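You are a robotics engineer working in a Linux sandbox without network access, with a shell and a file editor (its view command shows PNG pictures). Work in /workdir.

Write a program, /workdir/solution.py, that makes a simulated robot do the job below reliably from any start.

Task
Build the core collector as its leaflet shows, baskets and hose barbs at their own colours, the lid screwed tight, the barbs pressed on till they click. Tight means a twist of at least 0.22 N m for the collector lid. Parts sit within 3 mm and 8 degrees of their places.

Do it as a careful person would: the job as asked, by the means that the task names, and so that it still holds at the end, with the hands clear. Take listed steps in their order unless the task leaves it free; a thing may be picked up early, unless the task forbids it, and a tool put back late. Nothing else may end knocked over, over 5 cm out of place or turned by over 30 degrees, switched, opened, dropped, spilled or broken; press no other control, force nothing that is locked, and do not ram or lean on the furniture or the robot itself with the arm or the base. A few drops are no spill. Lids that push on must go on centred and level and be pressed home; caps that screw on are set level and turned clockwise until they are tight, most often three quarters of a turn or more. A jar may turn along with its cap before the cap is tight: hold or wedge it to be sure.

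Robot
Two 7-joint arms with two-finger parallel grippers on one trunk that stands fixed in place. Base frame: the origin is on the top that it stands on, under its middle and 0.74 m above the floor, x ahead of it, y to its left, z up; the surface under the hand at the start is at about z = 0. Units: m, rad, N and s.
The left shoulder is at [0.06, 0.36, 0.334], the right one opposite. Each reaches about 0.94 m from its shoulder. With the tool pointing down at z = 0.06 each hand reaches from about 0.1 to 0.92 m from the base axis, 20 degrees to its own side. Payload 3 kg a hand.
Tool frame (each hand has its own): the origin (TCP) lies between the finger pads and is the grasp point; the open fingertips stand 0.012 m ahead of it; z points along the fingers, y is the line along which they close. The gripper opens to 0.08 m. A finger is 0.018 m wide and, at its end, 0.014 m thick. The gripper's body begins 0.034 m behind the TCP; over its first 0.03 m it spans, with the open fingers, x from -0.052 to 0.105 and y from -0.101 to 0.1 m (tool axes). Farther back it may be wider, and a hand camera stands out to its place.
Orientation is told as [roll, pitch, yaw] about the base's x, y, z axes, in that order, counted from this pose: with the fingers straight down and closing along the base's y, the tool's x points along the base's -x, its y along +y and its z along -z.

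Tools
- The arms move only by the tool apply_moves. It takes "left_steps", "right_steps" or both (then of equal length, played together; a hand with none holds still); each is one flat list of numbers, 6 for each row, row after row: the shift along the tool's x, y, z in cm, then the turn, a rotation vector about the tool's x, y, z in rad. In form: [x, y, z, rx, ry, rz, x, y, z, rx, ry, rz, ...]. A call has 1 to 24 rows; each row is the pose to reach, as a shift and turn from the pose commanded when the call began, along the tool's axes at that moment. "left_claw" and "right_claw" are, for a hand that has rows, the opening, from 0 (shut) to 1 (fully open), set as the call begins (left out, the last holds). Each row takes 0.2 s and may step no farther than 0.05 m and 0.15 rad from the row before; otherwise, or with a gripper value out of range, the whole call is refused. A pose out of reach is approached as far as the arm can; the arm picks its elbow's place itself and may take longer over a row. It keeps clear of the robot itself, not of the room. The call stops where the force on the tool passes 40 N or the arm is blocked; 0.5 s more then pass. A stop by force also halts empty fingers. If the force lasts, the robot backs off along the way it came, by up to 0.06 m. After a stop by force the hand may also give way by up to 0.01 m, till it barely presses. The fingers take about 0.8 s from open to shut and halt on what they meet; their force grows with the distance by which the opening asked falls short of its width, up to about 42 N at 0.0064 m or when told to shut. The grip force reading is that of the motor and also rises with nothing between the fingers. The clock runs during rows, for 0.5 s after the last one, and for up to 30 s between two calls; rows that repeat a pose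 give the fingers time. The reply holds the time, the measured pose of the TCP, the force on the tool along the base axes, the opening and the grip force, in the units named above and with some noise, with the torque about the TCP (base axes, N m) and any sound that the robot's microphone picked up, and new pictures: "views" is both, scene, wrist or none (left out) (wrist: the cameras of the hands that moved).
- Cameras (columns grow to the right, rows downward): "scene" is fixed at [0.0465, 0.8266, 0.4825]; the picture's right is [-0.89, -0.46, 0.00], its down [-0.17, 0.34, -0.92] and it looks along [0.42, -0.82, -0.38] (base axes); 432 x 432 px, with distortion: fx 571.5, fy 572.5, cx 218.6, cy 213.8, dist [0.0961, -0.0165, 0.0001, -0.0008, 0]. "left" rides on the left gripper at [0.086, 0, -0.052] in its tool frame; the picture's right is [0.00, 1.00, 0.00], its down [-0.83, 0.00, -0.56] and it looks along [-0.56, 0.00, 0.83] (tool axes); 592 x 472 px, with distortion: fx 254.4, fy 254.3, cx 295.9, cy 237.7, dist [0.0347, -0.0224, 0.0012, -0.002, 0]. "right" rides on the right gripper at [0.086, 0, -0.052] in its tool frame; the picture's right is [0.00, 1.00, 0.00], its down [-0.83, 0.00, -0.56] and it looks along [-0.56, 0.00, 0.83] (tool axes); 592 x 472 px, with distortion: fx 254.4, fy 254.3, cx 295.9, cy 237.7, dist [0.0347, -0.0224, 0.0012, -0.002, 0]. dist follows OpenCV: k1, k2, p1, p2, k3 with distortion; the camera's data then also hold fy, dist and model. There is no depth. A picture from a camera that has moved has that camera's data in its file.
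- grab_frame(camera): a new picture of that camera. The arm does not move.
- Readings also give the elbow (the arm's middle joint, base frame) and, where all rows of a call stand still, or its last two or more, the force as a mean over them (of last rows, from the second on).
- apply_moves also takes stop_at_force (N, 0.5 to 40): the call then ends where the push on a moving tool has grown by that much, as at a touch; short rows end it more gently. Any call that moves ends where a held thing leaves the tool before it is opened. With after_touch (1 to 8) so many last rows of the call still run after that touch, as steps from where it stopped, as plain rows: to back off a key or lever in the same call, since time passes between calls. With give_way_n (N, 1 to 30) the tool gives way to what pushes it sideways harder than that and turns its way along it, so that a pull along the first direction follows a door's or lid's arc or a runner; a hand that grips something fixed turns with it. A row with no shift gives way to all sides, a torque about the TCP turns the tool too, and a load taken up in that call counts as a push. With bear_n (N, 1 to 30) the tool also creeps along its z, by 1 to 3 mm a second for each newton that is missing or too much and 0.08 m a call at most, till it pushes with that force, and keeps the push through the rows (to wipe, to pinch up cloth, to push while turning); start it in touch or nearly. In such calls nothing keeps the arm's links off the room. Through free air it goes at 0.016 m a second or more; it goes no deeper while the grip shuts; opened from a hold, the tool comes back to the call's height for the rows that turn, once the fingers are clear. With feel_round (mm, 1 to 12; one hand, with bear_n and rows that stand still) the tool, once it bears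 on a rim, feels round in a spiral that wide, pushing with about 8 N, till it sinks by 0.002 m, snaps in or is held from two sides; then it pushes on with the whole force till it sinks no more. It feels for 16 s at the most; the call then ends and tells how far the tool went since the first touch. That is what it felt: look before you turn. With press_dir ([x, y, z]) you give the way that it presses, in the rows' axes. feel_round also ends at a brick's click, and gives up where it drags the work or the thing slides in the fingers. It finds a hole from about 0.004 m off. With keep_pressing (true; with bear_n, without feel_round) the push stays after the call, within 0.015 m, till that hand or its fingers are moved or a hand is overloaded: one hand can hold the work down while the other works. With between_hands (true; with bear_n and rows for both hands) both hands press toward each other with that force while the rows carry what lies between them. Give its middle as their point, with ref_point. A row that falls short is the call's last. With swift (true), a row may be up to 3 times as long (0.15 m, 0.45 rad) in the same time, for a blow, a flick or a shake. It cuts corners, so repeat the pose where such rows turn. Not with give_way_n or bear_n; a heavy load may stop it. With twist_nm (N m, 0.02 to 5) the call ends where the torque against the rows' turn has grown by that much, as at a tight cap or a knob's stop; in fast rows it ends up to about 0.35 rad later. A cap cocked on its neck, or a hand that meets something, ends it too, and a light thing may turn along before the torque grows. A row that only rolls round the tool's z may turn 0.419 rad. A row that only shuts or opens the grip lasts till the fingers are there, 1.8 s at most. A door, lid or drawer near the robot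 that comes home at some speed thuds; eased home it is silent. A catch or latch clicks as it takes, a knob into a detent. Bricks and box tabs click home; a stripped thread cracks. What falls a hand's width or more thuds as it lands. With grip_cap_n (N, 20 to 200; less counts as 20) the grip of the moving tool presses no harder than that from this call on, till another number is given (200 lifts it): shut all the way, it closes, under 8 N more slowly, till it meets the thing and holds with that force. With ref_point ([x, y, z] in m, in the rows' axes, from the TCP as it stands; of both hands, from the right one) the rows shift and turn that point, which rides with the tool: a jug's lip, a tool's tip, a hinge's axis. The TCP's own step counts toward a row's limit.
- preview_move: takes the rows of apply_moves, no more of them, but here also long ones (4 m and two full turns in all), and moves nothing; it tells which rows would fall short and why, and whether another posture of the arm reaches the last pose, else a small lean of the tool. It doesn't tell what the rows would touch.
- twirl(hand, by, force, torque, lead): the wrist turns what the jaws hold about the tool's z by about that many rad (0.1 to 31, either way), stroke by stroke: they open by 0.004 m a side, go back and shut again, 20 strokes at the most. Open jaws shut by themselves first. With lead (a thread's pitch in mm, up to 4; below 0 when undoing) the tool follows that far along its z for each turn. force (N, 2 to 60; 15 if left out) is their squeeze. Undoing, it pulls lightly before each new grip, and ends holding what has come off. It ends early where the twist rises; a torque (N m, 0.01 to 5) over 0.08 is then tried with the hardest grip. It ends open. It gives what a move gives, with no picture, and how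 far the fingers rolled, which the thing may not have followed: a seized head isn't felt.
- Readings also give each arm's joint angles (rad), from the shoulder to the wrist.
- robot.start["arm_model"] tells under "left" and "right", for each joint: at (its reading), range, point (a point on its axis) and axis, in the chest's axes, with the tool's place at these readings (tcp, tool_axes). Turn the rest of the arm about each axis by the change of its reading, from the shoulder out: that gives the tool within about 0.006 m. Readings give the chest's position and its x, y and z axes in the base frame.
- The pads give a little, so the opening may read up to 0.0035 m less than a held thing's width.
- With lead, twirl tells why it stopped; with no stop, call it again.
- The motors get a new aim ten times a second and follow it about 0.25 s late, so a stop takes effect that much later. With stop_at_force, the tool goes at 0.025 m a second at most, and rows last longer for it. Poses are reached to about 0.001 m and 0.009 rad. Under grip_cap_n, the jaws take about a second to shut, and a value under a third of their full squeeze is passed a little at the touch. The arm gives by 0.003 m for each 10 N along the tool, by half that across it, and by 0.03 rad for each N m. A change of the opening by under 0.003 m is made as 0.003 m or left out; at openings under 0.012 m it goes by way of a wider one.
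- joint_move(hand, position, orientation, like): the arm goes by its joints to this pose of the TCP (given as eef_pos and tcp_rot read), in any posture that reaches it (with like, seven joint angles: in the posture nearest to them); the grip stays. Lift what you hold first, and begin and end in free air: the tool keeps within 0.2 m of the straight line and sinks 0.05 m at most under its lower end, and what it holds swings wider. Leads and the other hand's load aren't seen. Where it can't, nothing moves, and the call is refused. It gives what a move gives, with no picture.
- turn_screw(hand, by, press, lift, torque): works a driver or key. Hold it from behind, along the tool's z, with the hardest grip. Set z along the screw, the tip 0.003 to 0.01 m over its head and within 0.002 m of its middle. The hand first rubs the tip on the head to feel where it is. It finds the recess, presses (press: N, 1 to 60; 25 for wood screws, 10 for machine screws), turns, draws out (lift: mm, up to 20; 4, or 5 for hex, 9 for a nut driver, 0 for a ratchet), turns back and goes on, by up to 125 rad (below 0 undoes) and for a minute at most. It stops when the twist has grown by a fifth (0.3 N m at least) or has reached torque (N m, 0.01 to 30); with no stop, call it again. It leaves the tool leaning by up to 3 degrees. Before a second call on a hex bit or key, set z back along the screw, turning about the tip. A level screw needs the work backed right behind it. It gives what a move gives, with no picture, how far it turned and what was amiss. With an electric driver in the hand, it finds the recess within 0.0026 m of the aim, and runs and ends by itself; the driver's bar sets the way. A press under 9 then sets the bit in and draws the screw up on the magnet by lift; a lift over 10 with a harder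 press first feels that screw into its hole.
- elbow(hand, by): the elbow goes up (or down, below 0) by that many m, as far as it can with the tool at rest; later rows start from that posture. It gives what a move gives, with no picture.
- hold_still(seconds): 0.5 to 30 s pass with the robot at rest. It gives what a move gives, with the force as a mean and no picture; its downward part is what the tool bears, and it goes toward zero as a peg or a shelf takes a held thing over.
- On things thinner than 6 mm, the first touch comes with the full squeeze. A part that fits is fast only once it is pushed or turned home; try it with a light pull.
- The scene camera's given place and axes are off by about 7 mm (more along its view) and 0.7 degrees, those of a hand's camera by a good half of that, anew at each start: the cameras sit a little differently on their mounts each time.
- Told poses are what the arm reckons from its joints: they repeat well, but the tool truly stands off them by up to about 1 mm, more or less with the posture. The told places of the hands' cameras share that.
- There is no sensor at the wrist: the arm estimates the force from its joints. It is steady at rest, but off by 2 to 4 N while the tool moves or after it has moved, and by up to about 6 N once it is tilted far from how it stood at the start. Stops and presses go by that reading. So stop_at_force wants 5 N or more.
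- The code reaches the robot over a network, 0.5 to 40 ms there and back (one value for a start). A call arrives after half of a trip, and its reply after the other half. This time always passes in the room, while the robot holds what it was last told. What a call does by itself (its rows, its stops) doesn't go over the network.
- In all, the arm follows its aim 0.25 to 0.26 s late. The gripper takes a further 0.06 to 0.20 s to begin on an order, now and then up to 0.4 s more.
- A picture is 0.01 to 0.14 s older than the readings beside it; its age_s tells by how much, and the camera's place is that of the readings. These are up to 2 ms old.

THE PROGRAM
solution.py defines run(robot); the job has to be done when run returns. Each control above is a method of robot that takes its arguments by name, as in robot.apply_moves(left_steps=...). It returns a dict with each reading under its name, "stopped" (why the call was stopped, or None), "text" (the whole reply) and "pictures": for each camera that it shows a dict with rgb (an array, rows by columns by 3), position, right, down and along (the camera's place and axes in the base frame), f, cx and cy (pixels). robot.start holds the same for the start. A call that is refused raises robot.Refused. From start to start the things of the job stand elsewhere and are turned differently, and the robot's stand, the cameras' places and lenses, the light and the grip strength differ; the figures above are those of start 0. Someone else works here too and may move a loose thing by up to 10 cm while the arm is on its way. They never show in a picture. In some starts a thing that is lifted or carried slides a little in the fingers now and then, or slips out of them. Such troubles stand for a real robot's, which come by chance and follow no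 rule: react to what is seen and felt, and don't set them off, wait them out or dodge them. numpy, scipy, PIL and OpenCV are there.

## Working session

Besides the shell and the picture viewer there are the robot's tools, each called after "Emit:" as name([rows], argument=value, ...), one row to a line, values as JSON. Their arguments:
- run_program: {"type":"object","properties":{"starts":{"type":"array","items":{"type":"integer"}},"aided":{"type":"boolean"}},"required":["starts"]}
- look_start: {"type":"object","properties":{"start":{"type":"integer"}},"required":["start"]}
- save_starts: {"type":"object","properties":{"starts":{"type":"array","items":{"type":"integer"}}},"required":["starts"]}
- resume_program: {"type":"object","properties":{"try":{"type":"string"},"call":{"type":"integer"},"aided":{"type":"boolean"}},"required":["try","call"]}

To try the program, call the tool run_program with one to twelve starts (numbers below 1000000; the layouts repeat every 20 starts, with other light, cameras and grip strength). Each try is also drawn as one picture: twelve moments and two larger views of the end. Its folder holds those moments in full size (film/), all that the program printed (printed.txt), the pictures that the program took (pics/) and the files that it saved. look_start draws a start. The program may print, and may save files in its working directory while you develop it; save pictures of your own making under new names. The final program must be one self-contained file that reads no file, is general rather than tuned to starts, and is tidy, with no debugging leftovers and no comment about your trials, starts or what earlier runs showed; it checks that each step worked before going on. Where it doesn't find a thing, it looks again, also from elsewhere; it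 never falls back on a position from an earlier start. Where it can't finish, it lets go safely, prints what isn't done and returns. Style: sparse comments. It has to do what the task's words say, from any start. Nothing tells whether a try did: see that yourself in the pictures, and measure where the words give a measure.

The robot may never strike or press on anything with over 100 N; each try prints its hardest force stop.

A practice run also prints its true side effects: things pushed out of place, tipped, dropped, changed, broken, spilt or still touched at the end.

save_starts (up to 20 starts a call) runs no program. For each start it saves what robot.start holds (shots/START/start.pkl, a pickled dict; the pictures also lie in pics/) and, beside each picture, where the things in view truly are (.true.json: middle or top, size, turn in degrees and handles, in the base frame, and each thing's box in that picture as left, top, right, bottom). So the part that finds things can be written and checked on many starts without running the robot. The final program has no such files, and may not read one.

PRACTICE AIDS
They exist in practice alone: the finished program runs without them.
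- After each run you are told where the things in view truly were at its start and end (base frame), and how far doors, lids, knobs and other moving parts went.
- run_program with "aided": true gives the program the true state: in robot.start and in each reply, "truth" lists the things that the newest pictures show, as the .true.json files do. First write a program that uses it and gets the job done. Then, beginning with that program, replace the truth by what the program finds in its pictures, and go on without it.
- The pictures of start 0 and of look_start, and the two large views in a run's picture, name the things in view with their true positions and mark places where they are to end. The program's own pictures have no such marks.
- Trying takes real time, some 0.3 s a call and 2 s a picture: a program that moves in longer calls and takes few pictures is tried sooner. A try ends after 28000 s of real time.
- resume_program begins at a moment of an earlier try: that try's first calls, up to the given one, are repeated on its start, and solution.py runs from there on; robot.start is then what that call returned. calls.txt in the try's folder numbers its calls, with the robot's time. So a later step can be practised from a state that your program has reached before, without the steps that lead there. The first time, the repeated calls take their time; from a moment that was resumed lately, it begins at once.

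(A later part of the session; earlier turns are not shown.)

View /workdir/v/a.png

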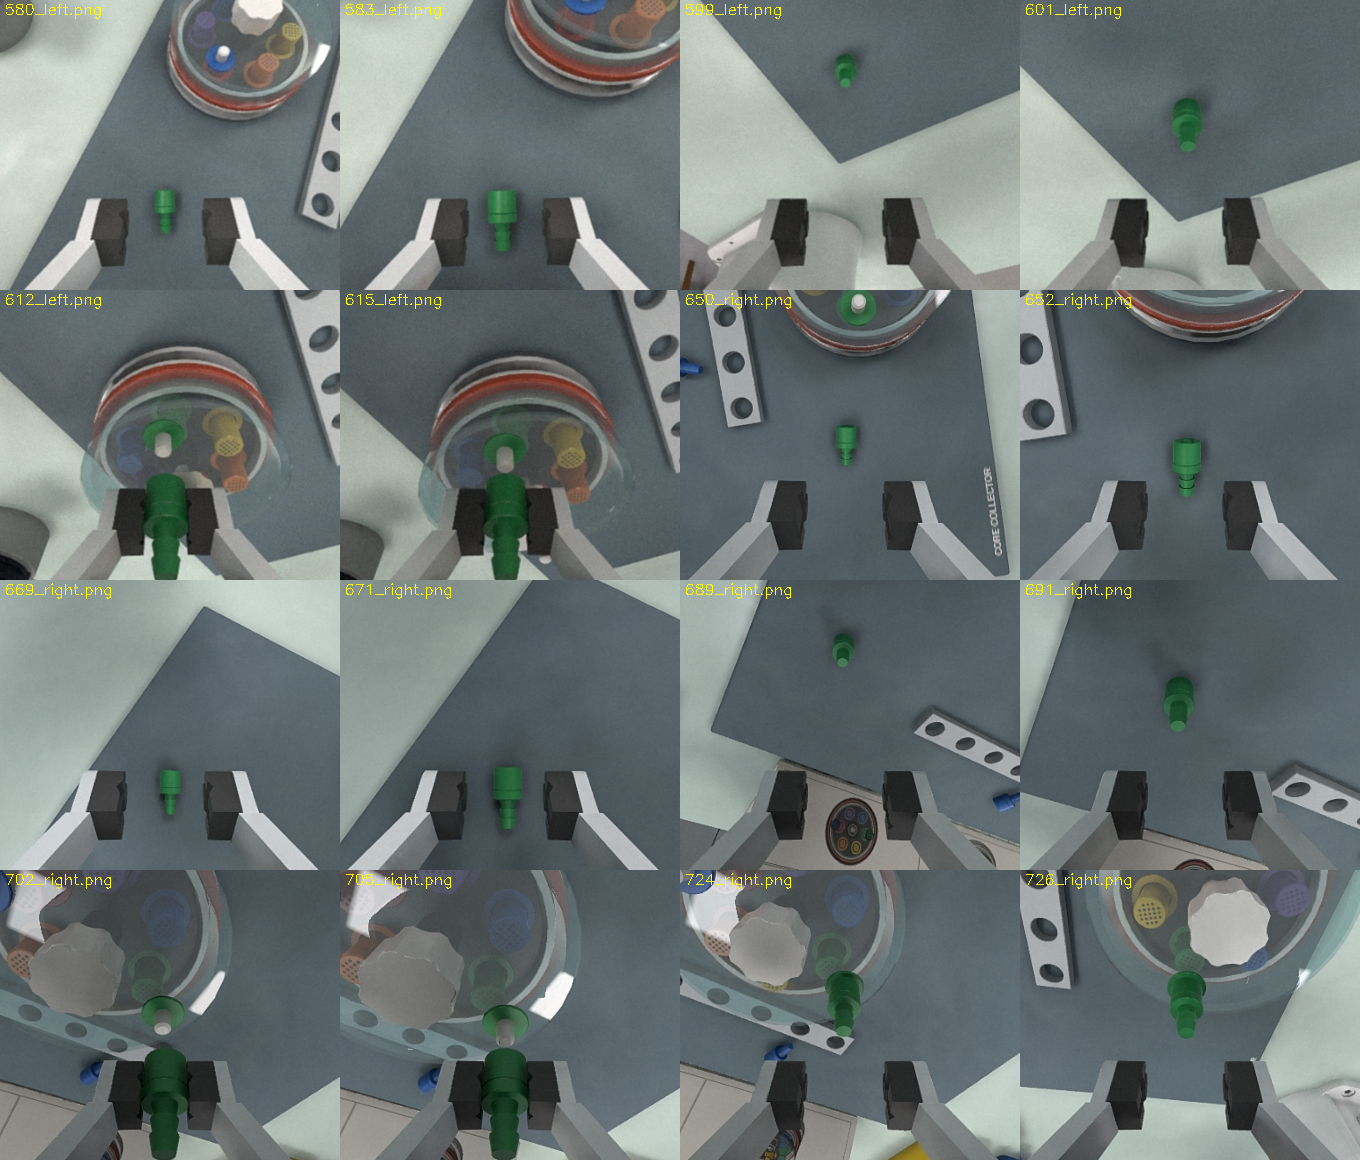

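```bash
cd /workdir; cat dev/s1.py dev/s4.py
```

```text
"""Builds the core collector: sieve, carousel, six baskets, seal ring, lid and two hose barbs."""
import contextlib
import copy
import functools
import itertools
import math
from collections import namedtuple

import cv2
import numpy as np
from scipy.ndimage import map_coordinates
from scipy.spatial.transform import Rotation

UP = np.array([0.0, 0.0, 1.0])
LEVEL = np.eye(3)
DOWNWARD = np.diag([-1.0, 1.0, -1.0])
CAMERA_AT = np.array([0.086, 0.0, -0.052])
CAMERA_AXES = np.array([[0.0, -0.8269, -0.5624], [1.0, 0.0, 0.0], [0.0, -0.5624, 0.8269]])
HAND_ENDS = np.array([[0.0, 0.1, -0.06], [0.0, -0.1, -0.06], [0.107, 0.0, -0.05]])
FINGERTIP = 0.012
BOARD_TOP = 0.008
RACK_TOP = 0.017
BOARD_SIZE = np.array([0.34, 0.58])
BOARD_RGB = np.array([88.0, 100.0, 103.0])

# Middle hue, half width (degrees) and least saturation.
HUES = {"red": (0, 16, 0.35), "orange": (25, 10, 0.42), "yellow": (49, 12, 0.40),
        "green": (141, 24, 0.33), "blue": (218, 14, 0.40), "purple": (262, 24, 0.23)}
# Carousel holes in the leaflet's order, in degrees from the flat of its hub.
HOLES = {"yellow": 30, "orange": -30, "red": -90, "purple": -150, "blue": 150, "green": 90}
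HOLE_CIRCLE = 0.036
PORTS = {"green": 0.046, "blue": -0.046}
STEPS = ["sieve", "carousel"] + [f"{c} basket" for c in HOLES] + ["ring", "lid"] + [f"{c} barb" for c in PORTS]
SEARCH_ORDER = ["carousel", "sieve", "lid", "ring"] + [name for name in STEPS if " " in name]
DECKS = ("cup", "sieve", "carousel", "lid")
KEYED = ("carousel", "lid")
FOUND = 0.5
BLEED = 0.4  # pixels by which a colour may seem to spread past its edge
WIDE_REACH = (14, 9, 6, 4, 2, 2)

# Heights of a part's foot where it is home and where it first meets the collector; how far over its foot it is
# gripped; its width in the grip; the openings to take it and to let it go.
Kind = namedtuple("Kind", "seat entry hold width take release")
KINDS = {"sieve": Kind(0.020, 0.068, 0.0195, 0.0215, (0.040,), 0.032),
         "carousel": Kind(0.042, 0.068, 0.0205, 0.0215, (0.040,), 0.032),
         "basket": Kind(0.024, 0.047, 0.0450, 0.0165, (0.030, 0.023), 0.0215),
         "ring": Kind(0.038, 0.054, 0.0160, 0.0044, (0.020,), 0.012),
         "lid": Kind(0.051, 0.054, 0.0505, 0.0318, (0.048,), 0.044),
         "barb": Kind(0.082, 0.092, 0.0170, 0.0165, (0.030, 0.023), 0.026)}
PITCHES = {kind: (0.0,) if kind == "lid" else (0.0, -0.17, 0.17, -0.34, 0.34, -0.45, 0.55) for kind in KINDS}
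STEEP = math.radians(52)
LID_TURN = math.radians(546)
LID_TIGHT = 0.046
LID_TWIST = 0.3
LID_LEAD = (KINDS["lid"].seat - LID_TIGHT) / LID_TURN
FACET = math.tau / 8
KNOB_SPAN = 0.0325
KEY_PLAY = 0.15  # from where the carousel just drops over the flat of the pin to the middle of its play


class Trouble(Exception):
    """A step went wrong in a way that a fresh look may put right."""


def turn(v):
    return cv2.Rodrigues(np.asarray(v, float))[0]


def turn_of(R):
    return Rotation.from_matrix(R).as_rotvec()


def spin(angle):
    return turn([0.0, 0.0, angle])


def unit(v):
    v = np.asarray(v, float)
    return v / np.maximum(np.linalg.norm(v, axis=-1, keepdims=True), 1e-12)


def wrap(angle):
    return (angle + math.pi) % math.tau - math.pi


def heading(angle):
    return np.stack([np.cos(angle), np.sin(angle), np.zeros_like(angle, float)], -1)


def at_height(p, z):
    return np.array([p[0], p[1], z])


def apart(a, b):
    return math.hypot(a[0] - b[0], a[1] - b[1])


def angles(count):
    return np.arange(count) * math.tau / count


def tool_axes(yaw, pitch=0.0):
    """Fingers down at pitch 0; a positive pitch lifts the camera."""
    return spin(yaw) @ turn([0.0, pitch, 0.0]) @ DOWNWARD


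def lying(yaw, tilt=math.pi / 2):
    return spin(yaw) @ turn([0.0, tilt, 0.0])


def righted(R):
    """The upright pose nearest to R."""
    axis = np.cross(R[:, 2], UP)
    return turn(unit(axis) * math.atan2(np.linalg.norm(axis), R[2, 2])) @ R


# A tube along the part's z. Its edges to look for: "side" outline, "bore" inner rim, "hollow" clear opening.
Tube = namedtuple("Tube", "radius foot top bore at colour edges", defaults=(0.0, (0.0, 0.0), "grey", ()))


def hole_at(colour):
    return HOLE_CIRCLE * heading(math.radians(HOLES[colour]))


def shape_of(kind, colour):
    if kind == "cup":
        return [Tube(0.068, 0.0, 0.010), Tube(0.066, 0.0256, 0.0296, 0.054, colour="white", edges=("side",)),
                Tube(0.058, 0.010, 0.0456, 0.054, edges=("side", "bore")), Tube(0.005, 0.010, 0.060)]
    if kind == "socket":
        return [Tube(0.012, BOARD_TOP, RACK_TOP)]
    if kind == "sieve":
        return [Tube(0.0523, 0.002, 0.0035, edges=("side",)), Tube(0.011, 0.0, 0.0215, 0.0064, edges=("bore",))]
    if kind == "carousel":
        return [Tube(0.0525, 0.0, 0.0045), Tube(0.011, 0.0045, 0.023)] + [
            Tube(0.0134, 0.0045, 0.0048, 0.0097, hole_at(c)[:2], c, ("side",)) for c in HOLES]
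    if kind == "basket":
        return [Tube(0.0084, 0.001, 0.0455, colour=colour, edges=("side",))]
    if kind == "ring":
        return [Tube(0.0654, 0.0005, 0.008, 0.0589, colour="red", edges=("side", "hollow"))]
    if kind == "lid":
        return ([Tube(0.0645, 0.0, 0.0346, colour="clear"),
                 Tube(0.0165, 0.0346, 0.0535, colour="white", edges=("side",))]
                + [Tube(0.0113, 0.0346, 0.035, 0.0, (0.0, y), c, ("side",)) for c, y in PORTS.items()]
                + [Tube(0.004, 0.035, 0.046, 0.0, (0.0, y)) for y in PORTS.values()])
    return [Tube(radius, foot, top, colour=colour, edges=("side",))
            for radius, foot, top in ((0.0086, 0.0005, 0.017), (0.0044, 0.017, 0.0293), (0.0034, 0.0293, 0.033))]


class Body:
    """A rigid thing made of parallel tubes; p is the middle of its foot, R its axes."""

    def __init__(self, name, p=(0.0, 0.0, 0.0), R=LEVEL):
        self.name = name
        self.colour, self.kind = name.split()[0], name.split()[-1]
        self.p, self.R = np.array(p, float), np.array(R, float)
        self.tubes = shape_of(self.kind, self.colour)
        self.height = max(t.top for t in self.tubes)
        self.radius = self.tubes[0].radius
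        self.wide = self.radius > 0.03

    def at(self, p, R=None):
        other = copy.copy(self)
        other.p, other.R = np.array(p, float), self.R if R is None else R
        return other

    def world(self, points):
        return self.p + np.asarray(points) @ self.R.T

    def local(self, points):
        return (points - self.p) @ self.R

    @property
    def middle(self):
        return self.p + self.R[:, 2] * self.height / 2

    @property
    def tilt(self):
        return math.acos(np.clip(self.R[2, 2], -1, 1))

    @property
    def fallen(self):
        return self.tilt > 0.8

    @property
    def pointing(self):
        return math.atan2(self.R[1, 2], self.R[0, 2])

    def distance(self, points):
        q, nearest = self.local(points), np.inf
        for t in self.tubes:
            rho = np.hypot(q[..., 0] - t.at[0], q[..., 1] - t.at[1])
            across = np.maximum(rho - t.radius, t.bore - rho) if t.bore else rho - t.radius
            along = np.maximum(t.foot - q[..., 2], q[..., 2] - t.top)
            gap = np.hypot(np.maximum(across, 0), np.maximum(along, 0)) + np.minimum(np.maximum(across, along), 0)
            nearest = np.minimum(nearest, gap)
        return nearest

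    def crossing(self, tube, eye, points, grow):
        """Where the rays from eye first meet the tube, as a share of the way to each point."""
        o = self.local(eye) - [tube.at[0], tube.at[1], 0.0]
        d = (points - eye) @ self.R + 1e-12
        a, b = d[:, 0] ** 2 + d[:, 1] ** 2, d[:, :2] @ o[:2]

        def chord(radius):
            square = b * b - a * (o[0] ** 2 + o[1] ** 2 - radius ** 2)
            half = np.sqrt(np.maximum(square, 0))
            return (-b - half) / a, (-b + half) / a

        ends = (np.array([[tube.foot - grow], [tube.top + grow]]) - o[2]) / d[:, 2]
        enter, leave = chord(tube.radius + grow)
        enter, leave = np.maximum(enter, ends.min(0)), np.minimum(leave, ends.max(0))
        if tube.bore:
            begin, end = chord(tube.bore - grow)
            enter = np.where((begin < enter) & (enter < end), end, enter)
        return np.where((enter < leave) & (enter > 0), enter, np.inf)

    def skin(self):
        rings = [np.r_[t.at, z] + t.radius * heading(angles(8 + int(t.radius / 0.003)))
                 for t in self.tubes for z in np.linspace(t.foot, t.top, 2 + int((t.top - t.foot) / 0.015))]
        return np.vstack(rings)


class Arm:
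    def __init__(self, robot, side):
        self.robot, self.side = robot, side
        self.sign = 1 if side == "left" else -1
        self.shoulder = np.array(robot.start["chest position"]) + [0.06, 0.36 * self.sign, 0.0]
        self.other_shoulder = self.shoulder * [1, -1, 1]
        self.mount, self.gain = np.zeros(6), np.ones(3)
        self.held, self.parked, self.clicked = None, False, False
        self.read(robot.start)

    def read(self, reply):
        self.p = np.array(reply[self.side + "_eef_pos"], float)
        self.R = Rotation.from_euler("xyz", reply[self.side + "_tcp_rot"]).as_matrix() @ DOWNWARD
        self.force = np.array(reply[self.side + "_ft_force"], float)
        self.width = reply[self.side + "_width"]
        self.twisted = abs(reply[self.side + "_joint angles"][2]) > 1.6
        self.stopped = reply["stopped"]
        self.short = "out of reach" in reply["text"]
        self.clicked |= any("heard" in line and "snap" in line for line in reply["text"].splitlines())

    def bearing(self, p):
        return math.atan2(p[1] - self.shoulder[1], p[0] - self.shoulder[0])

    def easy_yaw(self, p):
        """The yaw at which the last joint stands in the middle of its range."""
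        return self.bearing(p) - self.sign * 0.785

    def yaw_at(self, p, R):
        return self.easy_yaw(p) + wrap(math.atan2(-R[0, 1], R[1, 1]) - self.easy_yaw(p))

    def posture(self, p, R):
        """The wrist's place with the elbow up, and how awkward the pose is (infinite: out of reach)."""
        z = R[:, 2]
        flange = p - 0.207 * z - self.shoulder
        out = forearm = unit(at_height(flange, 0.0))
        for _ in range(4):
            side = forearm + 0.6 * out
            side = unit(side - (side @ z) * z)
            wrist = flange - 0.088 * side
            span = np.linalg.norm(wrist)
            corner = math.acos(np.clip((span ** 2 + 0.3928 ** 2 - 0.3266 ** 2) / (2 * span * 0.3928), -1, 1))
            slope = math.asin(wrist[2] / span) - corner - 0.2116
            forearm = math.cos(slope) * unit(at_height(wrist, 0.0)) + math.sin(slope) * UP
        bend = math.atan2(forearm @ side, forearm @ z)
        roll = abs(wrap(math.atan2(np.cross(side, R[:, 0]) @ z, -side @ R[:, 0]) + self.sign * 0.785))
        roll = max(roll, abs(self.yaw_at(p, R) - self.easy_yaw(p)))
        near, beside = np.linalg.norm(flange[:2]), flange + self.shoulder - self.other_shoulder
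        past = np.linalg.norm(beside[:2]) - 0.15 * max(0.0, 0.06 - self.sign * beside[1]) / 0.3
        ends = min(apart(p + R @ end, base) for end in HAND_ENDS for base in (self.shoulder, self.other_shoulder))
        if not (span < 0.705 and bend > -0.25 and roll < (2.55 if near > 0.32 else 1.6)
                and near > 0.275 and past > 0.207 and ends > 0.125):
            return wrist + self.shoulder, math.inf
        excess = ((0.38 - near) / 0.04, (span - 0.66) / 0.03, (0.3 - bend) / 0.3, (roll - 1.8) / 0.4,
                  (0.26 - past) / 0.025, (0.16 - ends) / 0.02)
        return wrist + self.shoulder, sum(max(e, 0.0) ** 2 for e in excess)

    def outside(self, p):
        """The nearest place with room to turn the hand beside the arms' bases."""
        base = min(self.shoulder, self.other_shoulder, key=lambda b: apart(b, p))
        room = 0.33 if base is self.shoulder else 0.28
        return p + max(0.0, room - apart(p, base)) * unit(at_height(p - base, 0.0))

    def call(self, poses, opening=None, **options):
        """Rows count from the measured pose, which makes up for the arm's small lasting errors."""
        rows = [float(v) for p, R in poses for v in (*(100 * (p - self.p) @ self.R), *turn_of(self.R.T @ R))]
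        if opening is not None:
            options[self.side + "_claw"] = min(1.0, opening / 0.08)
        try:
            reply = self.robot.apply_moves(**{self.side + "_steps": rows}, **options)
        except self.robot.Refused as refusal:
            raise Trouble(f"a move was refused: {refusal}") from None
        self.read(reply)
        if self.held and self.width < 0.5 * KINDS[self.held.kind].width:
            self.held = None
            raise Trouble("the part has slipped out")
        return reply

    def path(self, p, R, step, swing):
        twist = self.yaw_at(p, R) - self.yaw_at(self.p, self.R)
        lean = turn_of(self.R.T @ spin(-twist) @ R)
        count = math.ceil(max(np.linalg.norm(p - self.p) / step, (abs(twist) + np.linalg.norm(lean)) / swing, 1))
        shares = np.arange(1, count + 1) / count
        return [(self.p + (p - self.p) * t, spin(twist * t) @ self.R @ turn(lean * t)) for t in shares]

    def attempt(self, p, R=None, step=0.035, swing=0.13, rest=0, **options):
        """Moves straight to the pose; False where something stopped it."""
        R = self.R if R is None else R
        while True:
            poses = self.path(np.array(p, float), R, step, swing)
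            self.call((poses + poses[-1:] * rest)[:24], **options)
            if self.short:
                raise Trouble("a pose is out of reach")
            if self.stopped or len(poses) <= 24:
                return not self.stopped

    def move(self, p, R=None, **options):
        if not self.attempt(p, R, **options):
            raise Trouble(f"a move was stopped: {self.stopped}")

    def rise(self, z, step=0.02):
        """Goes up, and away from the arms' bases once it is over the parts."""
        if self.p[2] < min(z, 0.13) - 0.002 and apart(self.outside(self.p), self.p) > 0.01:
            self.move(at_height(self.p, min(z, 0.13)), step=step)
        if self.p[2] < z - 0.002 or apart(self.outside(self.p), self.p) > 0.01:
            self.move(self.outside(at_height(self.p, max(z, self.p[2]))), step=step)

    def sink(self, p, R=None, step=0.0015, force=7.0):
        """Goes down gently till it is there or meets something; gives the height still missing."""
        while True:
            before = self.p[2]
            if self.attempt(p, R, step=step, stop_at_force=force) or before - self.p[2] < 0.003:
                return self.p[2] - p[2]

    def grip(self, opening, **options):
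        for _ in range(3):
            self.call([(self.p, self.R)] * 2, opening, **options)
            if not self.stopped:
                return
        raise Trouble("the fingers are held up")

    def look(self):
        picture = self.call([(self.p, self.R)], views="wrist")["pictures"][self.side]
        return View(picture, self.p, self.R, self.width, self.mount, self.gain, self.held and self.carried())

    def hold(self, body):
        self.held = body.at((body.p - self.p) @ self.R, self.R.T @ body.R)

    def carried(self):
        return self.held.at(self.p + self.R @ self.held.p, self.R @ self.held.R)

    def pose_for(self, goal):
        """The tool pose that brings the held part to the goal."""
        R = goal.R @ self.held.R.T
        return goal.p - R @ self.held.p, R

    def park(self):
        if not self.parked:
            self.rise(0.2, 0.035)
            self.move([0.44, self.sign * 0.42, 0.32], tool_axes(0.2 * self.sign), step=0.045)
            self.move([0.33, self.sign * 0.70, 0.32], tool_axes(0.9 * self.sign), step=0.045)
            self.parked = True
        if self.twisted:
            # With the upper arm rolled over, the elbow can't swing clear of the other arm.
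            with contextlib.suppress(self.robot.Refused):
                self.read(self.robot.joint_move(
                    hand=self.side, position=self.p.tolist(), orientation=[0.0, 0.0, 0.9 * self.sign],
                    like=self.robot.start[self.side + "_joint angles"]))

    def unpark(self):
        if self.parked:
            self.move([0.44, self.sign * 0.42, 0.32], tool_axes(0.2 * self.sign), step=0.045)
            self.parked = False


@functools.lru_cache
def hand_points(opening):
    """Points on the fingers and the body of the hand, in the tool frame."""
    sections = [(z, 0.0, 0.0145) for z in (0.012, 0.005, -0.002, -0.009)]
    sections += [(-0.019, 0.008, 0.022), (-0.029, 0.012, 0.028)]
    points = [(x, side * (opening / 2 + y), z) for z, near, far in sections for y in np.linspace(near, far, 4)
              for x in np.linspace(-0.009, 0.009, 4) for side in (-1, 1)]
    slabs = ((-0.025, 0.025, 0.101, -0.034), (-0.033, 0.033, 0.103, -0.055), (-0.034, 0.034, 0.103, -0.08),
             (0.065, 0.107, 0.02, -0.040), (0.035, 0.107, 0.02, -0.065), (-0.052, -0.035, 0.03, -0.05))
    for x0, x1, half, z in slabs:
        points += itertools.product(np.linspace(x0, x1, 5), np.linspace(-half, half, 2 + int(half / 0.006)), [z])
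    wrist = [r * heading(angles(16)) + z * UP for r, z in ((0.09, -0.11), (0.09, -0.15), (0.06, -0.21))]
    return np.vstack([points, *wrist])


# The tool's pose in the frame of the part that it grips; extra is the width beyond that of the part's usual grip.
Grasp = namedtuple("Grasp", "p R opening cost extra", defaults=(0.0, 0.0))
Plan = namedtuple("Plan", "cost arm grasp goal")
LOW_PITCHES = (0.0, -0.25, 0.25, 0.55, 0.85)


def low_grasp(body, along, R, opening, cost=0.0, extra=0.0, aside=0.0):
    """A grasp on a lying part, as deep as the fingertips can go; R is the tool's axes with the part along x."""
    height = 0.0013 - body.radius - (hand_points(opening)[:32] @ R[2]).min()
    point = [along, aside, 0.0] + R[:, 2] * height / R[2, 2]
    return Grasp(point @ lying(0), lying(0).T @ R, opening, cost, extra)


def side_grasps(body):
    middle, play = (0.023, 0.012) if body.kind == "basket" else (0.009, 0.004)
    return [low_grasp(body, middle + k * play, turn([roll, 0, 0]) @ tool_axes(yaw, pitch), opening,
                      4 * abs(pitch) + 15 * abs(roll) + abs(k) + i)
            for yaw in (0, math.pi) for pitch in LOW_PITCHES for roll in (0, -0.08, 0.08, -0.16, 0.16)
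            for k in (0, -1, 1) for i, opening in enumerate(KINDS[body.kind].take)]


def end_grasps(body):
    return [low_grasp(body, body.height / 2, tool_axes(yaw, pitch), body.height + gap, 4 + 4 * abs(pitch) + abs(k) + i,
                      body.height - KINDS[body.kind].width, 0.004 * k)
            for yaw in (-math.pi / 2, math.pi / 2) for pitch in LOW_PITCHES
            for k in (0, -1, 1) for i, gap in enumerate((0.014, 0.007))]


def top_grasps(body):
    if body.fallen:
        return side_grasps(body) + end_grasps(body)
    kind, grasps = KINDS[body.kind], []
    for yaw in FACET * np.array([1.5, 2.5, -1.5, -2.5]) if body.kind == "lid" else angles(24):
        point = 0.0622 * heading(yaw + math.pi / 2) if body.kind == "ring" else np.zeros(3)
        for side, pitch in itertools.product((0, math.pi) if body.kind == "ring" else (0,), PITCHES[body.kind]):
            grasps += [Grasp(point + (kind.hold + 0.007 * abs(pitch)) * UP, tool_axes(yaw + side, pitch), opening,
                             (pitch / 0.15) ** 2 + i) for i, opening in enumerate(kind.take)]
    return grasps


def steep_grasps(body):
    """A lying part taken from over its top end, so that tipping the hand stands it up."""
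    return [low_grasp(body, 0.030 if body.kind == "basket" else 0.005, tool_axes(0.0, STEEP), KINDS[body.kind].take[0])]


class Planner:
    """Chooses arm, grasp and goal by the arm's posture and the room round the hand."""

    def __init__(self, world, arms):
        self.world, self.arms, self.failed = world, arms, []

    def room(self, points, name):
        gaps = [self.world.ground.distance(points).min()]
        for body in self.world.others(name):
            near = points[np.abs(points - body.middle).max(1) < body.radius + body.height / 2 + 0.02]
            if len(near):
                gaps.append(body.distance(near).min())
        return min(gaps + [0.02])

    def cost(self, arm, body, grasp, opening):
        p, R = body.world(grasp.p), body.R @ grasp.R
        wrist, strain = arm.posture(p, R)
        if strain == math.inf:
            return strain
        points = np.vstack([p + hand_points(opening) @ R.T, wrist - 0.075 * UP])
        room = self.room(points, body.name)
        if room < 0.0006 or (points[:, 2] - self.world.ground.height(points)).min() < 0.0003:
            return math.inf
        return strain + 0.006 / room

    def best_goal(self, arm, grasp, goals, start, bound=math.inf):
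        """Goals are pairs of a posed part and a cost; start is the tool's yaw before."""
        ranked = []
        for goal, cost in goals:
            p, R = goal.world(grasp.p), goal.R @ grasp.R
            if goal.kind == "lid":
                cost += 2 * max(0.0, arm.easy_yaw(p) - arm.yaw_at(p, R))
            ranked.append((cost + 0.25 * abs(arm.yaw_at(p, R) - start), goal))
        best = Plan(bound, arm, grasp, None)
        for cost, goal in sorted(ranked, key=lambda r: r[0]):
            if cost < best.cost:
                cost += self.cost(arm, goal, grasp, KINDS[goal.kind].release + grasp.extra)
                if cost < best.cost:
                    best = Plan(cost, arm, grasp, goal)
        return best

    def plan(self, body, grasps, goals):
        best = Plan(math.inf, None, None, None)
        for arm in sorted(self.arms, key=lambda a: a.parked):
            failed = [R for other, R in self.failed if other is arm]
            picks = [(grasp.cost + arm.parked + self.cost(arm, body, grasp, grasp.opening)
                      + sum(1 + 2 * (np.trace(R.T @ body.R @ grasp.R) > 2.9) for R in failed), grasp)
                     for grasp in grasps]
            for cost, grasp in sorted(picks, key=lambda r: r[0])[:max(8, 600 // max(1, len(goals)))]:
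                if cost < best.cost:
                    start = arm.yaw_at(body.world(grasp.p), body.R @ grasp.R)
                    found = self.best_goal(arm, grasp, goals, start, best.cost - cost)
                    if found.goal:
                        best = found._replace(cost=cost + found.cost)
        return best

    def blocker(self, body, grasps, goals):
        """The loose part to put elsewhere first: a neighbour in the way, or else the part itself."""
        world = self.world
        for other in sorted(world.others(body.name), key=lambda b: apart(b.middle, body.middle) - b.radius)[:4]:
            if other.name not in world.built:
                del world.bodies[other.name]
                helps = self.plan(body, grasps, goals).goal
                world.bodies[other.name] = other
                if helps:
                    return other
        return body

    def seats(self, body):
        seat = self.world.seat(body.name)
        if seat.kind == "carousel":
            return [(seat, 0.0)]
        if seat.kind == "lid":
            return [(seat.at(seat.p, spin(LID_TURN + a)), 10 * abs(wrap(a))) for a in angles(12)]
        lifts = {"basket": (0.0, 0.005, 0.011), "ring": (0.017,)}.get(seat.kind, (0.0,))
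        return [(seat.at(seat.p + lift * UP, spin(yaw)), 800 * (lift - lifts[0]))
                for lift in lifts for yaw in angles(24)]

    def free_spots(self, body, count):
        """Open places on the board, the roomiest first."""
        ground = self.world.ground
        spots = GRID[::15, ::15].reshape(-1, 3) + 0.014 * UP
        gaps = np.minimum.reduce([ground.distance(spots), ground.inside(spots) + 0.025]
                                 + [other.distance(spots) for other in self.world.others(body.name)])
        return [at_height(spots[i], BOARD_TOP) for i in np.argsort(-gaps)[:count]
                if gaps[i] > body.radius + 0.015 and ground.inside(spots[i]) > 0.025]

    def resting_goals(self, body, tilt=None):
        tilt = body.fallen * math.pi / 2 if tilt is None else tilt
        lift = body.radius * math.sin(tilt)
        return [(body.at(spot + lift * UP, lying(yaw, tilt)), 3 * apart(spot, body.p))
                for spot in self.free_spots(body, 25) for yaw in angles(8)]

    def standing_goals(self, body):
        """The part is let go leaning a little, as the hand can't tip all the way, and rights itself."""
        return self.resting_goals(body, 0.14 if body.kind == "basket" else 0.22)

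    def lying_goals(self, body):
        """Places to lay a slim part where a steep grasp is easy."""
        goals = []
        for spot, arm in itertools.product(self.free_spots(body, 40), self.arms):
            R = lying(arm.bearing(spot))
            goal = body.at(spot + body.radius * UP - R[:, 2] * body.height / 2, R)
            grasp = steep_grasps(goal)[0]
            goals.append((goal, self.cost(arm, goal, grasp, grasp.opening) + 3 * apart(spot, body.p)))
        return sorted(goals, key=lambda g: g[1])[:16]
```

```bash
cd /workdir/dev; cat mk.sh rep.sh rp.py; cat s3.py; grep -n "dev" s2.py s4.py s1.py | head; ls
```

```text
#!/bin/bash
# mk.sh [dev|peek|final] [extra file]
cd /workdir/dev
if [ "$1" = final ]; then cat s1.py s2.py s3.py s4.py s5.py | python3 -c "
import sys
print(''.join(l for l in sys.stdin if not l.rstrip().endswith('#dev')),end='')" > ../solution.py
else cat s1.py s2.py s3.py s4.py s5.py devtop.py $2 harness.py > ../solution.py
[ "$1" = peek ] && sed -i 's/^PEEK=False/PEEK=True/' ../solution.py
fi
python3 -m py_compile ../solution.py && wc -l ../solution.py
#!/bin/bash
# rep.sh run : compact report
python3 /workdir/dev/lg.py $1 0 9999 '#|>' 2>/dev/null | grep -v -E "${2:- best | peek | follow | entry |TOUCH|# true|torque grew}" | sed 's/^ *# //; s/ basket//g' | cut -c1-${3:-150}
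from tl import *
import re
class Run:
    def __init__(r,run):
        r.s=s=load(run); r.log=log=open(f'/workdir/runs/{run}/log.txt').read(); r.M={}; sup={}
        for a,b,c in re.findall(r'# calib (\w+) .*?(\[[^]]*\]) ([\d.]+)',log):
            if float(c)>=sup.get(a,0): sup[a]=float(c); r.M[a]=np.array(eval(b))/1e3
        r.G={x[1]:white_balance(view(x)) for x in s[:2]}
        T=truth(s[12][4]); r.ground=Ground([r.V(0),r.V(1)],[b for b in truth(s[1][4]).values()])
    def V(r,i): return view(r.s[i],r.M[r.s[i][1]],r.G[r.s[i][1]])
    def world(r,i):
        w=World(); w.ground=r.ground; T=truth(r.s[i][4]); cup=T['cup']
        for n,b in T.items():
            if b.true['tilt']>45: b=b.at(b.p,b.R); b.flat=True; continue
            w.bodies[n]=b
            if n in STEPS and apart(b.p,cup.p)<0.05: w.built.append(n)
        return w
    def pairs(r,prefix):
        s=r.s; i=0
        while i<len(s)-1:
            if re.match(prefix,s[i][0]) and s[i+1][0]==s[i][0] and s[i+1][1]==s[i][1]: yield i; i+=1
            i+=1
RUNS=[os.path.basename(x) for x in sorted(glob.glob('/workdir/runs/019_*'))+sorted(glob.glob('/workdir/runs/018_*'))]


CELL = 0.002
GRID = np.dstack(np.meshgrid(np.arange(0.03, 0.65, CELL), np.arange(-0.62, 0.62, CELL), [0.0], indexing="ij"))


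def from_above(view, image, z):
    """The image laid out on the grid at height z, and where the camera sees it."""
    if z not in view.maps:
        view.maps[z] = view.project(GRID + z * UP).astype(np.float32)
    seen = cv2.remap(view.open, view.maps[z], None, cv2.INTER_NEAREST) > 0
    return cv2.remap(image, view.maps[z], None, cv2.INTER_LINEAR), seen


def peaks(heat, count, spacing):
    heat = heat.copy()
    for _ in range(count):
        cell = np.unravel_index(np.argmax(heat), heat.shape)
        yield cell
        cv2.circle(heat, (int(cell[1]), int(cell[0])), round(spacing / CELL), -1.0, -1)


def white_balance(view):
    """Gains that bring the board, which fills the middle of the work place, to its own colour."""
    colours, seen = from_above(view, view.rgb, BOARD_TOP)
    middle = (abs(GRID[..., 0] - 0.33) < 0.12) & (abs(GRID[..., 1]) < 0.18)
    return BOARD_RGB / np.median(colours[seen & middle], 0)


class Ground:
    """The board, the low rack on it, and the room to leave for the leaflet and the bins behind it."""

    def __init__(self, views, bodies):
        dark, narrow = np.zeros((2, *GRID.shape[:2]), np.uint8)
        for view in views:
            colours, seen = from_above(view, view.rgb * view.gain, BOARD_TOP)
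            ratio = np.log(np.maximum(colours, 1) / BOARD_RGB)
            dark |= seen & (abs(ratio.mean(-1)) < 0.35) & (np.ptp(ratio, axis=-1) < 0.2)
            white, seen = from_above(view, view.strength("white"), RACK_TOP)
            narrow |= seen & (white > 125) & (cv2.morphologyEx(white, cv2.MORPH_TOPHAT, np.ones((23, 23))) > 35)
        window = tuple(np.int32(BOARD_SIZE[::-1] / CELL).tolist())
        share = cv2.blur(np.float32(dark), window, borderType=cv2.BORDER_CONSTANT)
        self.middle = GRID[next(peaks(share, 1, 0))]
        narrow &= self.inside(GRID) > 0.02
        for body in bodies:
            if body.wide:
                narrow &= np.linalg.norm((GRID - body.p)[..., :2], axis=-1) > body.radius + 0.012
        narrow = cv2.morphologyEx(narrow, cv2.MORPH_CLOSE, np.ones((13, 13)))
        narrow = cv2.morphologyEx(narrow, cv2.MORPH_OPEN, np.ones((8, 8)))
        self.to_rack = CELL * np.minimum(cv2.distanceTransform(1 - narrow, cv2.DIST_L2, 5), 1000)

    def inside(self, points):
        return np.min(BOARD_SIZE / 2 - abs(points - self.middle)[..., :2], -1)

    def height(self, points):
        return np.where(self.inside(points) > 0, BOARD_TOP, 0.0)

    def behind(self, points):
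        x, y, z = np.moveaxis(points - self.middle, -1, 0)
        x, y = x - BOARD_SIZE[0] / 2, abs(y)
        leaflet = np.maximum((0.008 - x) * math.cos(0.52) + z * math.sin(0.52), y - 0.22)
        bins = np.maximum.reduce([-0.02 - x, 0.32 - y, z - 0.06])
        return np.minimum(leaflet, bins)

    def distance(self, points):
        cells = (points[..., :2] - GRID[0, 0, :2]) / CELL
        rack = map_coordinates(self.to_rack, np.moveaxis(cells, -1, 0), order=1, mode="nearest")
        return np.minimum(np.hypot(rack, np.maximum(points[..., 2] - RACK_TOP, 0)), self.behind(points))


def circle_votes(view, tube, edge, z):
    """How well each cell would do as the middle of this edge, from 0 to 1."""
    layer, seen = from_above(view, view.strength(tube.colour), z)
    layer = cv2.GaussianBlur(layer, (0, 0), 0.8)
    slope = cv2.Sobel(layer, -1, 0, 1, scale=-1 / 8) + 1j * cv2.Sobel(layer, -1, 1, 0, scale=-1 / 8)
    slope = seen * slope / np.hypot(abs(slope), 4.0)
    radius = (tube.bore if edge != "side" else tube.radius) / CELL
    steps = np.arange(-int(radius) - 3, int(radius) + 4)
    spokes = steps[:, None] + 1j * steps
    weight = np.exp(-0.5 * (abs(spokes) - radius) ** 2)
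    spokes = spokes / np.maximum(abs(spokes), 1) * (1 if edge == "side" else -1)
    if tube.colour == "grey":
        slope, spokes = slope ** 2, spokes ** 2
    stamp = spokes * weight / weight.sum()
    return sum(cv2.filter2D(np.float32(part(slope)), -1, np.float32(part(stamp))) for part in (np.real, np.imag))


def round_guesses(body, view, floor):
    """Likely level poses of a wide part, from the circles on it."""
    votes = [(t, circle_votes(view, t, edge, round(floor + t.top, 3))) for t in body.tubes for edge in t.edges]
    yaws = angles(36) if body.kind in ("carousel", "lid") else [0.0]
    heat = np.array([sum(np.roll(v, np.int32(np.round(-spin(yaw)[:2, :2] @ t.at / CELL)), (0, 1)) for t, v in votes)
                     for yaw in yaws])
    return [body.at(at_height(GRID[cell], floor), spin(yaws[np.argmax(heat[:, cell[0], cell[1]])]))
            for cell in peaks(heat.max(0), 3, 0.03)]


def cover(view, body, mask):
    """The share of the body's outline that the mask fills, less the share of a band round it."""
    hulls = [view.project(body.world(np.vstack([circle(t, t.radius, z, 12) for z in (t.foot, t.top)])))
             for t in body.tubes]
    band = max(2, round(0.004 * view.focal[0] / np.linalg.norm(body.middle - view.p)))
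    low = np.maximum(np.vstack(hulls).min(0).astype(int) - band, 0)
    high = np.maximum(np.vstack(hulls).max(0).astype(int) + band + 2, 0)
    window = np.s_[low[1]:high[1], low[0]:high[0]]
    drawn = np.zeros_like(view.open[window])
    if drawn.size == 0:
        return 0.0
    for hull in hulls:
        cv2.fillConvexPoly(drawn, cv2.convexHull(np.int32((hull - low) * 16)), 1, shift=4)
    around = cv2.dilate(drawn, np.ones((2 * band + 1,) * 2)) > drawn
    return mask[window][drawn > 0].sum() / max(drawn.sum(), 1) - mask[window][around].sum() / max(around.sum(), 1)


def slim_guesses(body, view, floors, allowed):
    """Likely standing or lying poses of a basket or a barb, from the patches of its colour."""
    mask = view.mask(body.colour)
    count, labels, stats, centres = cv2.connectedComponentsWithStats(np.uint8(mask))
    guesses = []
    for patch in range(1, count):
        distance = np.linalg.norm(view.on_plane(centres[patch], 0.02)[0] - view.p)
        area = stats[patch, cv2.CC_STAT_AREA] * (distance / view.focal[0]) ** 2
        if not 0.8e-4 < area < 40e-4:
            continue
        spots = [centres[patch]]
        if area > 2.2 * body.radius * body.height:
            pixels = np.argwhere(labels == patch)[:, ::-1]
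            spread, ways = np.linalg.eigh(np.cov(pixels.T))
            spots += [centres[patch] + k * ways[:, 1] * math.sqrt(spread[1]) for k in (-1, 1)]
        along = body.height * (0.5 if body.kind == "basket" else 0.4)
        for floor, R in itertools.product(floors, [LEVEL] + [lying(a) for a in angles(16)]):
            for p in view.on_plane(spots, floor + (along if R is LEVEL else body.radius)):
                guess = body.at(p - along * R[:, 2], R)
                if allowed(guess, floor):
                    guesses.append((cover(view, guess, mask), patch, guess))
    guesses.sort(key=lambda g: -g[0])
    kinds = {}
    for score, patch, guess in guesses:
        if score > 0.25:
            kinds.setdefault((patch, guess.R is LEVEL), []).append(guess)
    return [guess for alike in list(kinds.values())[:5] for guess in alike[:2]]


class World:
    """Where the parts are, and which of them are built in."""

    def __init__(self):
        self.bodies, self.built, self.ground = {}, ["cup"], None
        self.flat = 0.0  # the way that the flat of the cup's pin faces

    def __getitem__(self, name):
        if name not in self.bodies:
            raise Trouble(f"the {name} is not to be seen")
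        return self.bodies[name]

    def others(self, name):
        return [body for body in self.bodies.values() if body.name != name]

    def seat(self, name):
        part = Body(name)
        p = self["cup"].p
        if part.kind == "basket":
            p = self["carousel"].world(hole_at(part.colour))
        elif part.kind == "barb":
            p = self["lid"].world([0.0, PORTS[part.colour], 0.035])
        return part.at(at_height(p, KINDS[part.kind].seat))

    def deck(self):
        """Height of the topmost plate of the collector."""
        return max(self[name].p[2] + self[name].tubes[0].top for name in self.built if name in DECKS)

    def holes(self):
        built = "carousel" in self.built
        return [at_height(self["carousel"].world(hole_at(c)), KINDS["basket"].seat) for c in HOLES if built]

    def in_hole(self, body):
        return body.kind == "basket" and not body.fallen and any(apart(p, body.middle) < 0.005 for p in self.holes())

    def floor(self, body):
        if self.in_hole(body):
            return KINDS["basket"].seat
        if not body.wide and apart(body.middle, self["cup"].p) < 0.056:
            return self.deck()
        return float(self.ground.height(body.middle))

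    def at_rest(self, body):
        """The nearest pose in which the part would lie still."""
        floor = self.floor(body)
        if body.fallen:
            R = lying(body.pointing)
            return body.at(at_height(body.middle, floor + body.radius) - R[:, 2] * body.height / 2, R)
        off = -self.ground.inside(body.p)
        if body.wide and 0 < off < body.radius:
            slope, offset = BOARD_TOP / (body.radius + off), (body.p - self.ground.middle)[:2]
            beyond = (abs(offset) - BOARD_SIZE / 2 >= off - 1e-9) * np.sign(offset)
            lean = turn(slope * np.cross(UP, [*beyond, 0.0]))
            return body.at(at_height(body.p, slope * body.radius), lean @ righted(body.R))
        return body.at(at_height(body.middle, floor), righted(body.R))

    def slide(self, body, views, slack, sink=0.0, lean=0.0, reaches=WIDE_REACH):
        yaw = 0.25 if body.fallen else 0.12 if body.kind in KEYED else 0.0
        hiding = self.others(body.name)
        if body.kind == "basket" and not body.fallen and self.ground.distance(body.p[None])[0] < 0.008:
            hiding.append(Body("socket", at_height(body.p, 0.0)))
        found = fit(body, views, (slack, slack, sink, lean, lean, yaw), hiding, reaches=reaches)
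        body = found.body
        return found._replace(body=body.at(body.p, lying(body.pointing, body.tilt))) if body.fallen else found

    def refit(self, body, views, slack=0.005):
        """Fits a loose part as resting flat, unless the views show that it leans or lies on something."""
        free = self.slide(body, views, slack, 0.003, 0.08 if body.wide else 0.15)
        flat = max((self.slide(self.at_rest(b), views, slack) for b in (body, free.body)), key=lambda f: f.support)
        if self.in_hole(body):
            return self.slide(flat.body.at(flat.body.p, body.R), views, 0.0015, 0.0005, 0.1)
        raised = abs(free.body.middle[2] - flat.body.middle[2]) > (0.003 if body.wide else 0.005)
        leaning = abs(free.body.tilt - flat.body.tilt) > (0.04 if body.wide else 0.2)
        return free if (raised or leaning) and free.support > flat.support + 0.1 and self.propped(free.body) else flat

    def propped(self, body):
        """Whether the part is near enough to anything to lean on it."""
        skin = body.world(body.skin())
        gaps = [self.ground.distance(skin), abs(self.ground.inside(skin))]
        gaps += [other.distance(skin) for other in self.others(body.name)]
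        return body.wide or np.min(gaps) < 0.008

    def clashes(self, body):
        if body.wide:
            core, gap = body.world(body.skin()), -0.005
        else:
            core, gap = body.world(np.outer([0.25, 0.5, 0.75], UP) * body.height), 0.002
        return any(other.distance(core).min() < gap for other in self.others(body.name)
                   if not (other.name == "carousel" and self.in_hole(body)))

    def plausible(self, body, floor):
        return (abs(floor - self.floor(body)) < 0.001 and self.ground.inside(body.middle) > -0.2
                and self.ground.behind(body.middle) > 0 and not self.clashes(body))

    def score(self, found, views):
        body = found.body
        score = found.support * min(1.0, found.seen * len(views) / 0.3)
        if not (body.wide or self.in_hole(body)):
            score = (score + max(cover(view, body, view.mask(body.colour)) for view in views)) / 2
        elif body.kind == "sieve":
            face = body.world(np.vstack([circle(body.tubes[0], radius, 0.003) for radius in (0.02, 0.035)]))
            score *= max(np.median(view.sample(view.strength("white"), view.project(face))) for view in views) > 85
        return score

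    def note_best(self, fits, views):
        score, body = max(((self.score(f, views), f.body) for f in fits if not self.clashes(f.body)),
                          key=lambda s: s[0], default=(0.0, None))
        if body: note("best", body, round(score, 2))  #dev
        if score > FOUND:
            self.bodies[body.name] = body
        return score > FOUND

    def confirm(self, body, views):
        return self.note_best([self.refit(body, views)], views)

    def search(self, name, views, hints=()):
        """Looks for a loose part all over the views."""
        part = Body(name)
        hints = [*hints, *(part.at(p) for p in self.holes() if part.kind == "basket")]
        fits = [self.refit(hint, views, 0.008) for hint in hints]
        for view in views:
            if part.wide:
                fits += [self.refit(guess, views) for guess in round_guesses(part, view, BOARD_TOP)]
            else:
                floors = 0.0, BOARD_TOP, self.deck()
                fits += [self.slide(guess, views, 0.005) for guess in slim_guesses(part, view, floors, self.plausible)]
        return self.note_best(fits, views)

    def find_cup(self, views):
        """Fits each view by itself and loosely, as the cameras are not calibrated yet."""
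        self.bodies.clear()
        guesses = [guess for view in views for guess in round_guesses(Body("cup"), view, BOARD_TOP)]
        supports = [sum(self.slide(guess, [view], 0.008, 0.005, 0.015).support for view in views) for guess in guesses]
        note("cups", *guesses, [round(s, 2) for s in supports])  #dev
        if max(supports) > FOUND:
            self.bodies["cup"] = guesses[np.argmax(supports)]

    def follow(self, name, views):
        """Refits a part of the collector, which may have been moved, and shifts the rest with it."""
        old = self[name]
        found = self.slide(old, views, 0.003)
        if self.score(found, views) < FOUND:
            guesses = [guess for view in views for guess in round_guesses(old, view, old.p[2])]
            fits = [self.slide(guess, views, 0.005) for guess in guesses if apart(guess.p, old.p) < 0.125]
            found = max([found, *fits], key=lambda f: self.score(f, views))
        note("follow", found.body, round(found.support, 2), round(found.seen, 2))  #dev
        if self.score(found, views) < FOUND:
            return False
        self.bodies.update({n: self[n].at(self[n].p + found.body.p - old.p) for n in self.built})
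        self.bodies[name] = found.body
        return True

    def sits(self, name, views):
        """Whether close views show the part in its place; None where they show too little of it."""
        seat = self.seat(name)
        seat = seat.at(at_height(seat.p, LID_TIGHT if name == "lid" else seat.p[2]), righted(self[name].R))
        if seat.kind == "sieve":
            self.bodies[name] = seat
            return all(pierced(view, seat) for view in views)
        turns = [seat.R] + [round_guesses(seat, view, seat.p[2])[0].R for view in views if seat.kind in KEYED]
        sink = 0.0005 if seat.kind == "basket" else 0.002
        found = max((self.slide(seat.at(seat.p, R), views, 0.002, sink, lean, (9, 6, 4, 3, 2, 2))
                     for R in turns for lean in ((0.1,) if seat.wide else (0.0, 0.1))),
                    key=lambda f: f.support - 0.2 * (not seat.wide and f.body.tilt > 0.01))
        off = found.body.middle - seat.middle
        note("sits", found.body, off * 1e3, round(found.support, 2), round(found.seen, 2))  #dev
        if found.seen < 0.2:
            return None
        level = found.body.tilt < (0.05 if seat.wide else 0.1)
        good = bool(found.support > FOUND and np.linalg.norm(off) < 0.0028 and level)
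        if found.support > FOUND:
            self.bodies[name] = seat.at(seat.p, righted(found.body.R)) if good and seat.wide else found.body
        return good
s2.py:86:    note("pierced", body, np.percentile(view.sample(dots, view.project(face)), 88))  #dev
ba.py
bak
bak2
bak3
base0.py
c1.py
cal0.npy
cal_003_start0_right.npy
cal_004_start1_left.npy
cal_004_start1_right.npy
cal_004_start6_left.npy
cal_004_start6_right.npy
cupfit.npy
cupm.py
d1.py
d2.py
devtop.py
e1.py
e10.py
e11.py
e12.py
e13.py
e14.py
e15.py
e16.py
e2.py
e3.py
e4.py
e5.py
e6.py
e7.py
e8.py
e9.py
ed.py
final_a.py
harness.py
kin.py
lay.py
lay2.py
lg.py
m1.py
m2.py
m3.py
m4.py
m5.py
mk.sh
mont.py
motion.py
o0.pkl
o0.txt
o1.pkl
o1.txt
rep.sh
rp.py
s1.py
s2.py
s3.py
s4.py
s5.py
seg.py
sh.py
t1.py
t10.py
t11.py
t12.py
t13.py
t14.py
t15.py
t16.py
t17.py
t18.py
t19.py
t2.py
t3.py
t30.py
t31.py
t32.py
t4.py
t5.py
t6.py
t7.py
t8.py
t9.py
tl.py
vw.py
```

```bash
cd /workdir/dev; ./mk.sh peek; cat harness.py devtop.py | head -120
```

```text
1612 ../solution.py


import pickle as _pickle, time as _time, traceback as _tb
class _Tap:
    def __init__(s, robot):
        s._r = robot; s.start = robot.start; s.Refused = robot.Refused
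        s.shots = []; s.last = robot.start; s.tag = ""; s.n = 0; s.lines = []
        s.T = {t["name"]: t for t in robot.start.get("truth", [])}
    def note(s, *a):
        s.lines.append("   # " + " ".join(str(x) for x in a))
    def __getattr__(s, name):
        f = getattr(s._r, name)
        def call(*a, **k):
            s.n += 1
            brief = {x: (round(v, 4) if isinstance(v, float) else v) for x, v in k.items() if not x.endswith("_steps")}
            try:
                r = f(*a, **k)
            except Exception as e:
                s.lines.append(f"{s.n} {name} {brief} RAISED {e}")
                raise
            s.T.update({t["name"]: t for t in r.get("truth") or []})
            if "left_eef_pos" in r:
                s.last = r
                for side in ("left", "right"):
                    if side + "_steps" in k or k.get("hand") == side:
                        rows = len(k.get(side + "_steps", [])) // 6
                        s.lines.append(f"{s.n} t{r['t']:.1f} {name} {side} rows{rows} {brief} p{r[side+'_eef_pos']} r{r[side+'_tcp_rot']} F{r[side+'_ft_force']} M{r[side+'_moment']} w{r[side+'_width']} g{r[side+'_grasp_force']} q{[round(x,1) for x in r[side+'_joint angles']]}")
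                txt = [l for l in r["text"].split("\n") if l and not l.startswith(("left_", "right_", "t:", "chest"))]
                if txt and txt != ["Done."]: s.lines.append("      > " + " | ".join(txt)[:700])
            for cam, pic in (r.get("pictures") or {}).items():
                s.lines.append(f"{s.n} picture {len(s.shots)} {cam} {s.tag}")
                s.shots.append((s.tag, cam, pic, {x: v for x, v in s.last.items() if x not in ("pictures", "truth")}, dict(s.T)))
            return r
        return call
_inner = run
def run(robot):
    tap = _Tap(robot)
    global TAP
    TAP = tap
    try:
        _inner(tap)
    except Exception:
        tap.lines.append(_tb.format_exc()); print(_tb.format_exc()[-600:])
    finally:
        open("log.txt", "w").write("\n".join(tap.lines) + "\n")
        for sh in tap.shots:
            sh[2]["png"] = cv2.imencode(".png", sh[2]["rgb"])[1]
        _pickle.dump([(a, b, {k: v for k, v in c.items() if k != "rgb"}, d, e) for a, b, c, d, e in tap.shots], open("shots.pkl", "wb"))


_NAMES={'collector cup':'cup','sieve disc':'sieve','basket carousel':'carousel','seal ring':'ring','collector lid':'lid','vacuum hose barb':'blue barb','probe hose barb':'green barb',**{c+' core basket':c+' basket' for c in HOLES}}
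_LONG={v:k for k,v in _NAMES.items()}
def _show(x):
    if isinstance(x, Body):
        s=f"{x.name}({x.p[0]*1e3:.1f},{x.p[1]*1e3:.1f},{x.p[2]*1e3:.1f} t{math.degrees(x.tilt):.0f}"
        if x.kind in KEYED: s+=f" y{math.degrees(math.atan2(x.R[1,0],x.R[0,0])):.0f}"
        t=TAP.T.get(_LONG[x.name])
        if t:
            h={'sieve':.022,'basket':.046,'lid':.054,'barb':.033}.get(x.kind,x.height)
            e=(x.p+x.R[:,2]*h/2-t['centre'])*1e3
            s+=f" |e {e[0]:.1f},{e[1]:.1f},{e[2]:.1f} T{t['tilt']}"+(f" Y{(t['yaw']+270)%360-180:.0f}" if x.kind in KEYED+('cup',) else '')
        return s+")"
    if isinstance(x, np.ndarray): return "["+",".join(f"{v:.1f}" for v in x.ravel())+"]"
    if isinstance(x, list): return "["+",".join(str(v) for v in x)+"]"
    return str(round(x,3)) if isinstance(x,float) else str(x)
def note(*a): TAP.note(*[_show(x) for x in a])
def tag(t): TAP.tag=t
PEEK=False
def peek(arm,*names):
    if PEEK and TAP.T:
        TAP.tag='peek'; arm.robot.grab_frame(camera=arm.side)
        if arm.held: note("peek",arm.carried())
        for n in names: t=TAP.T[_LONG[n]]; note("true",n,t['centre'],t['yaw'],t['tilt'])
```

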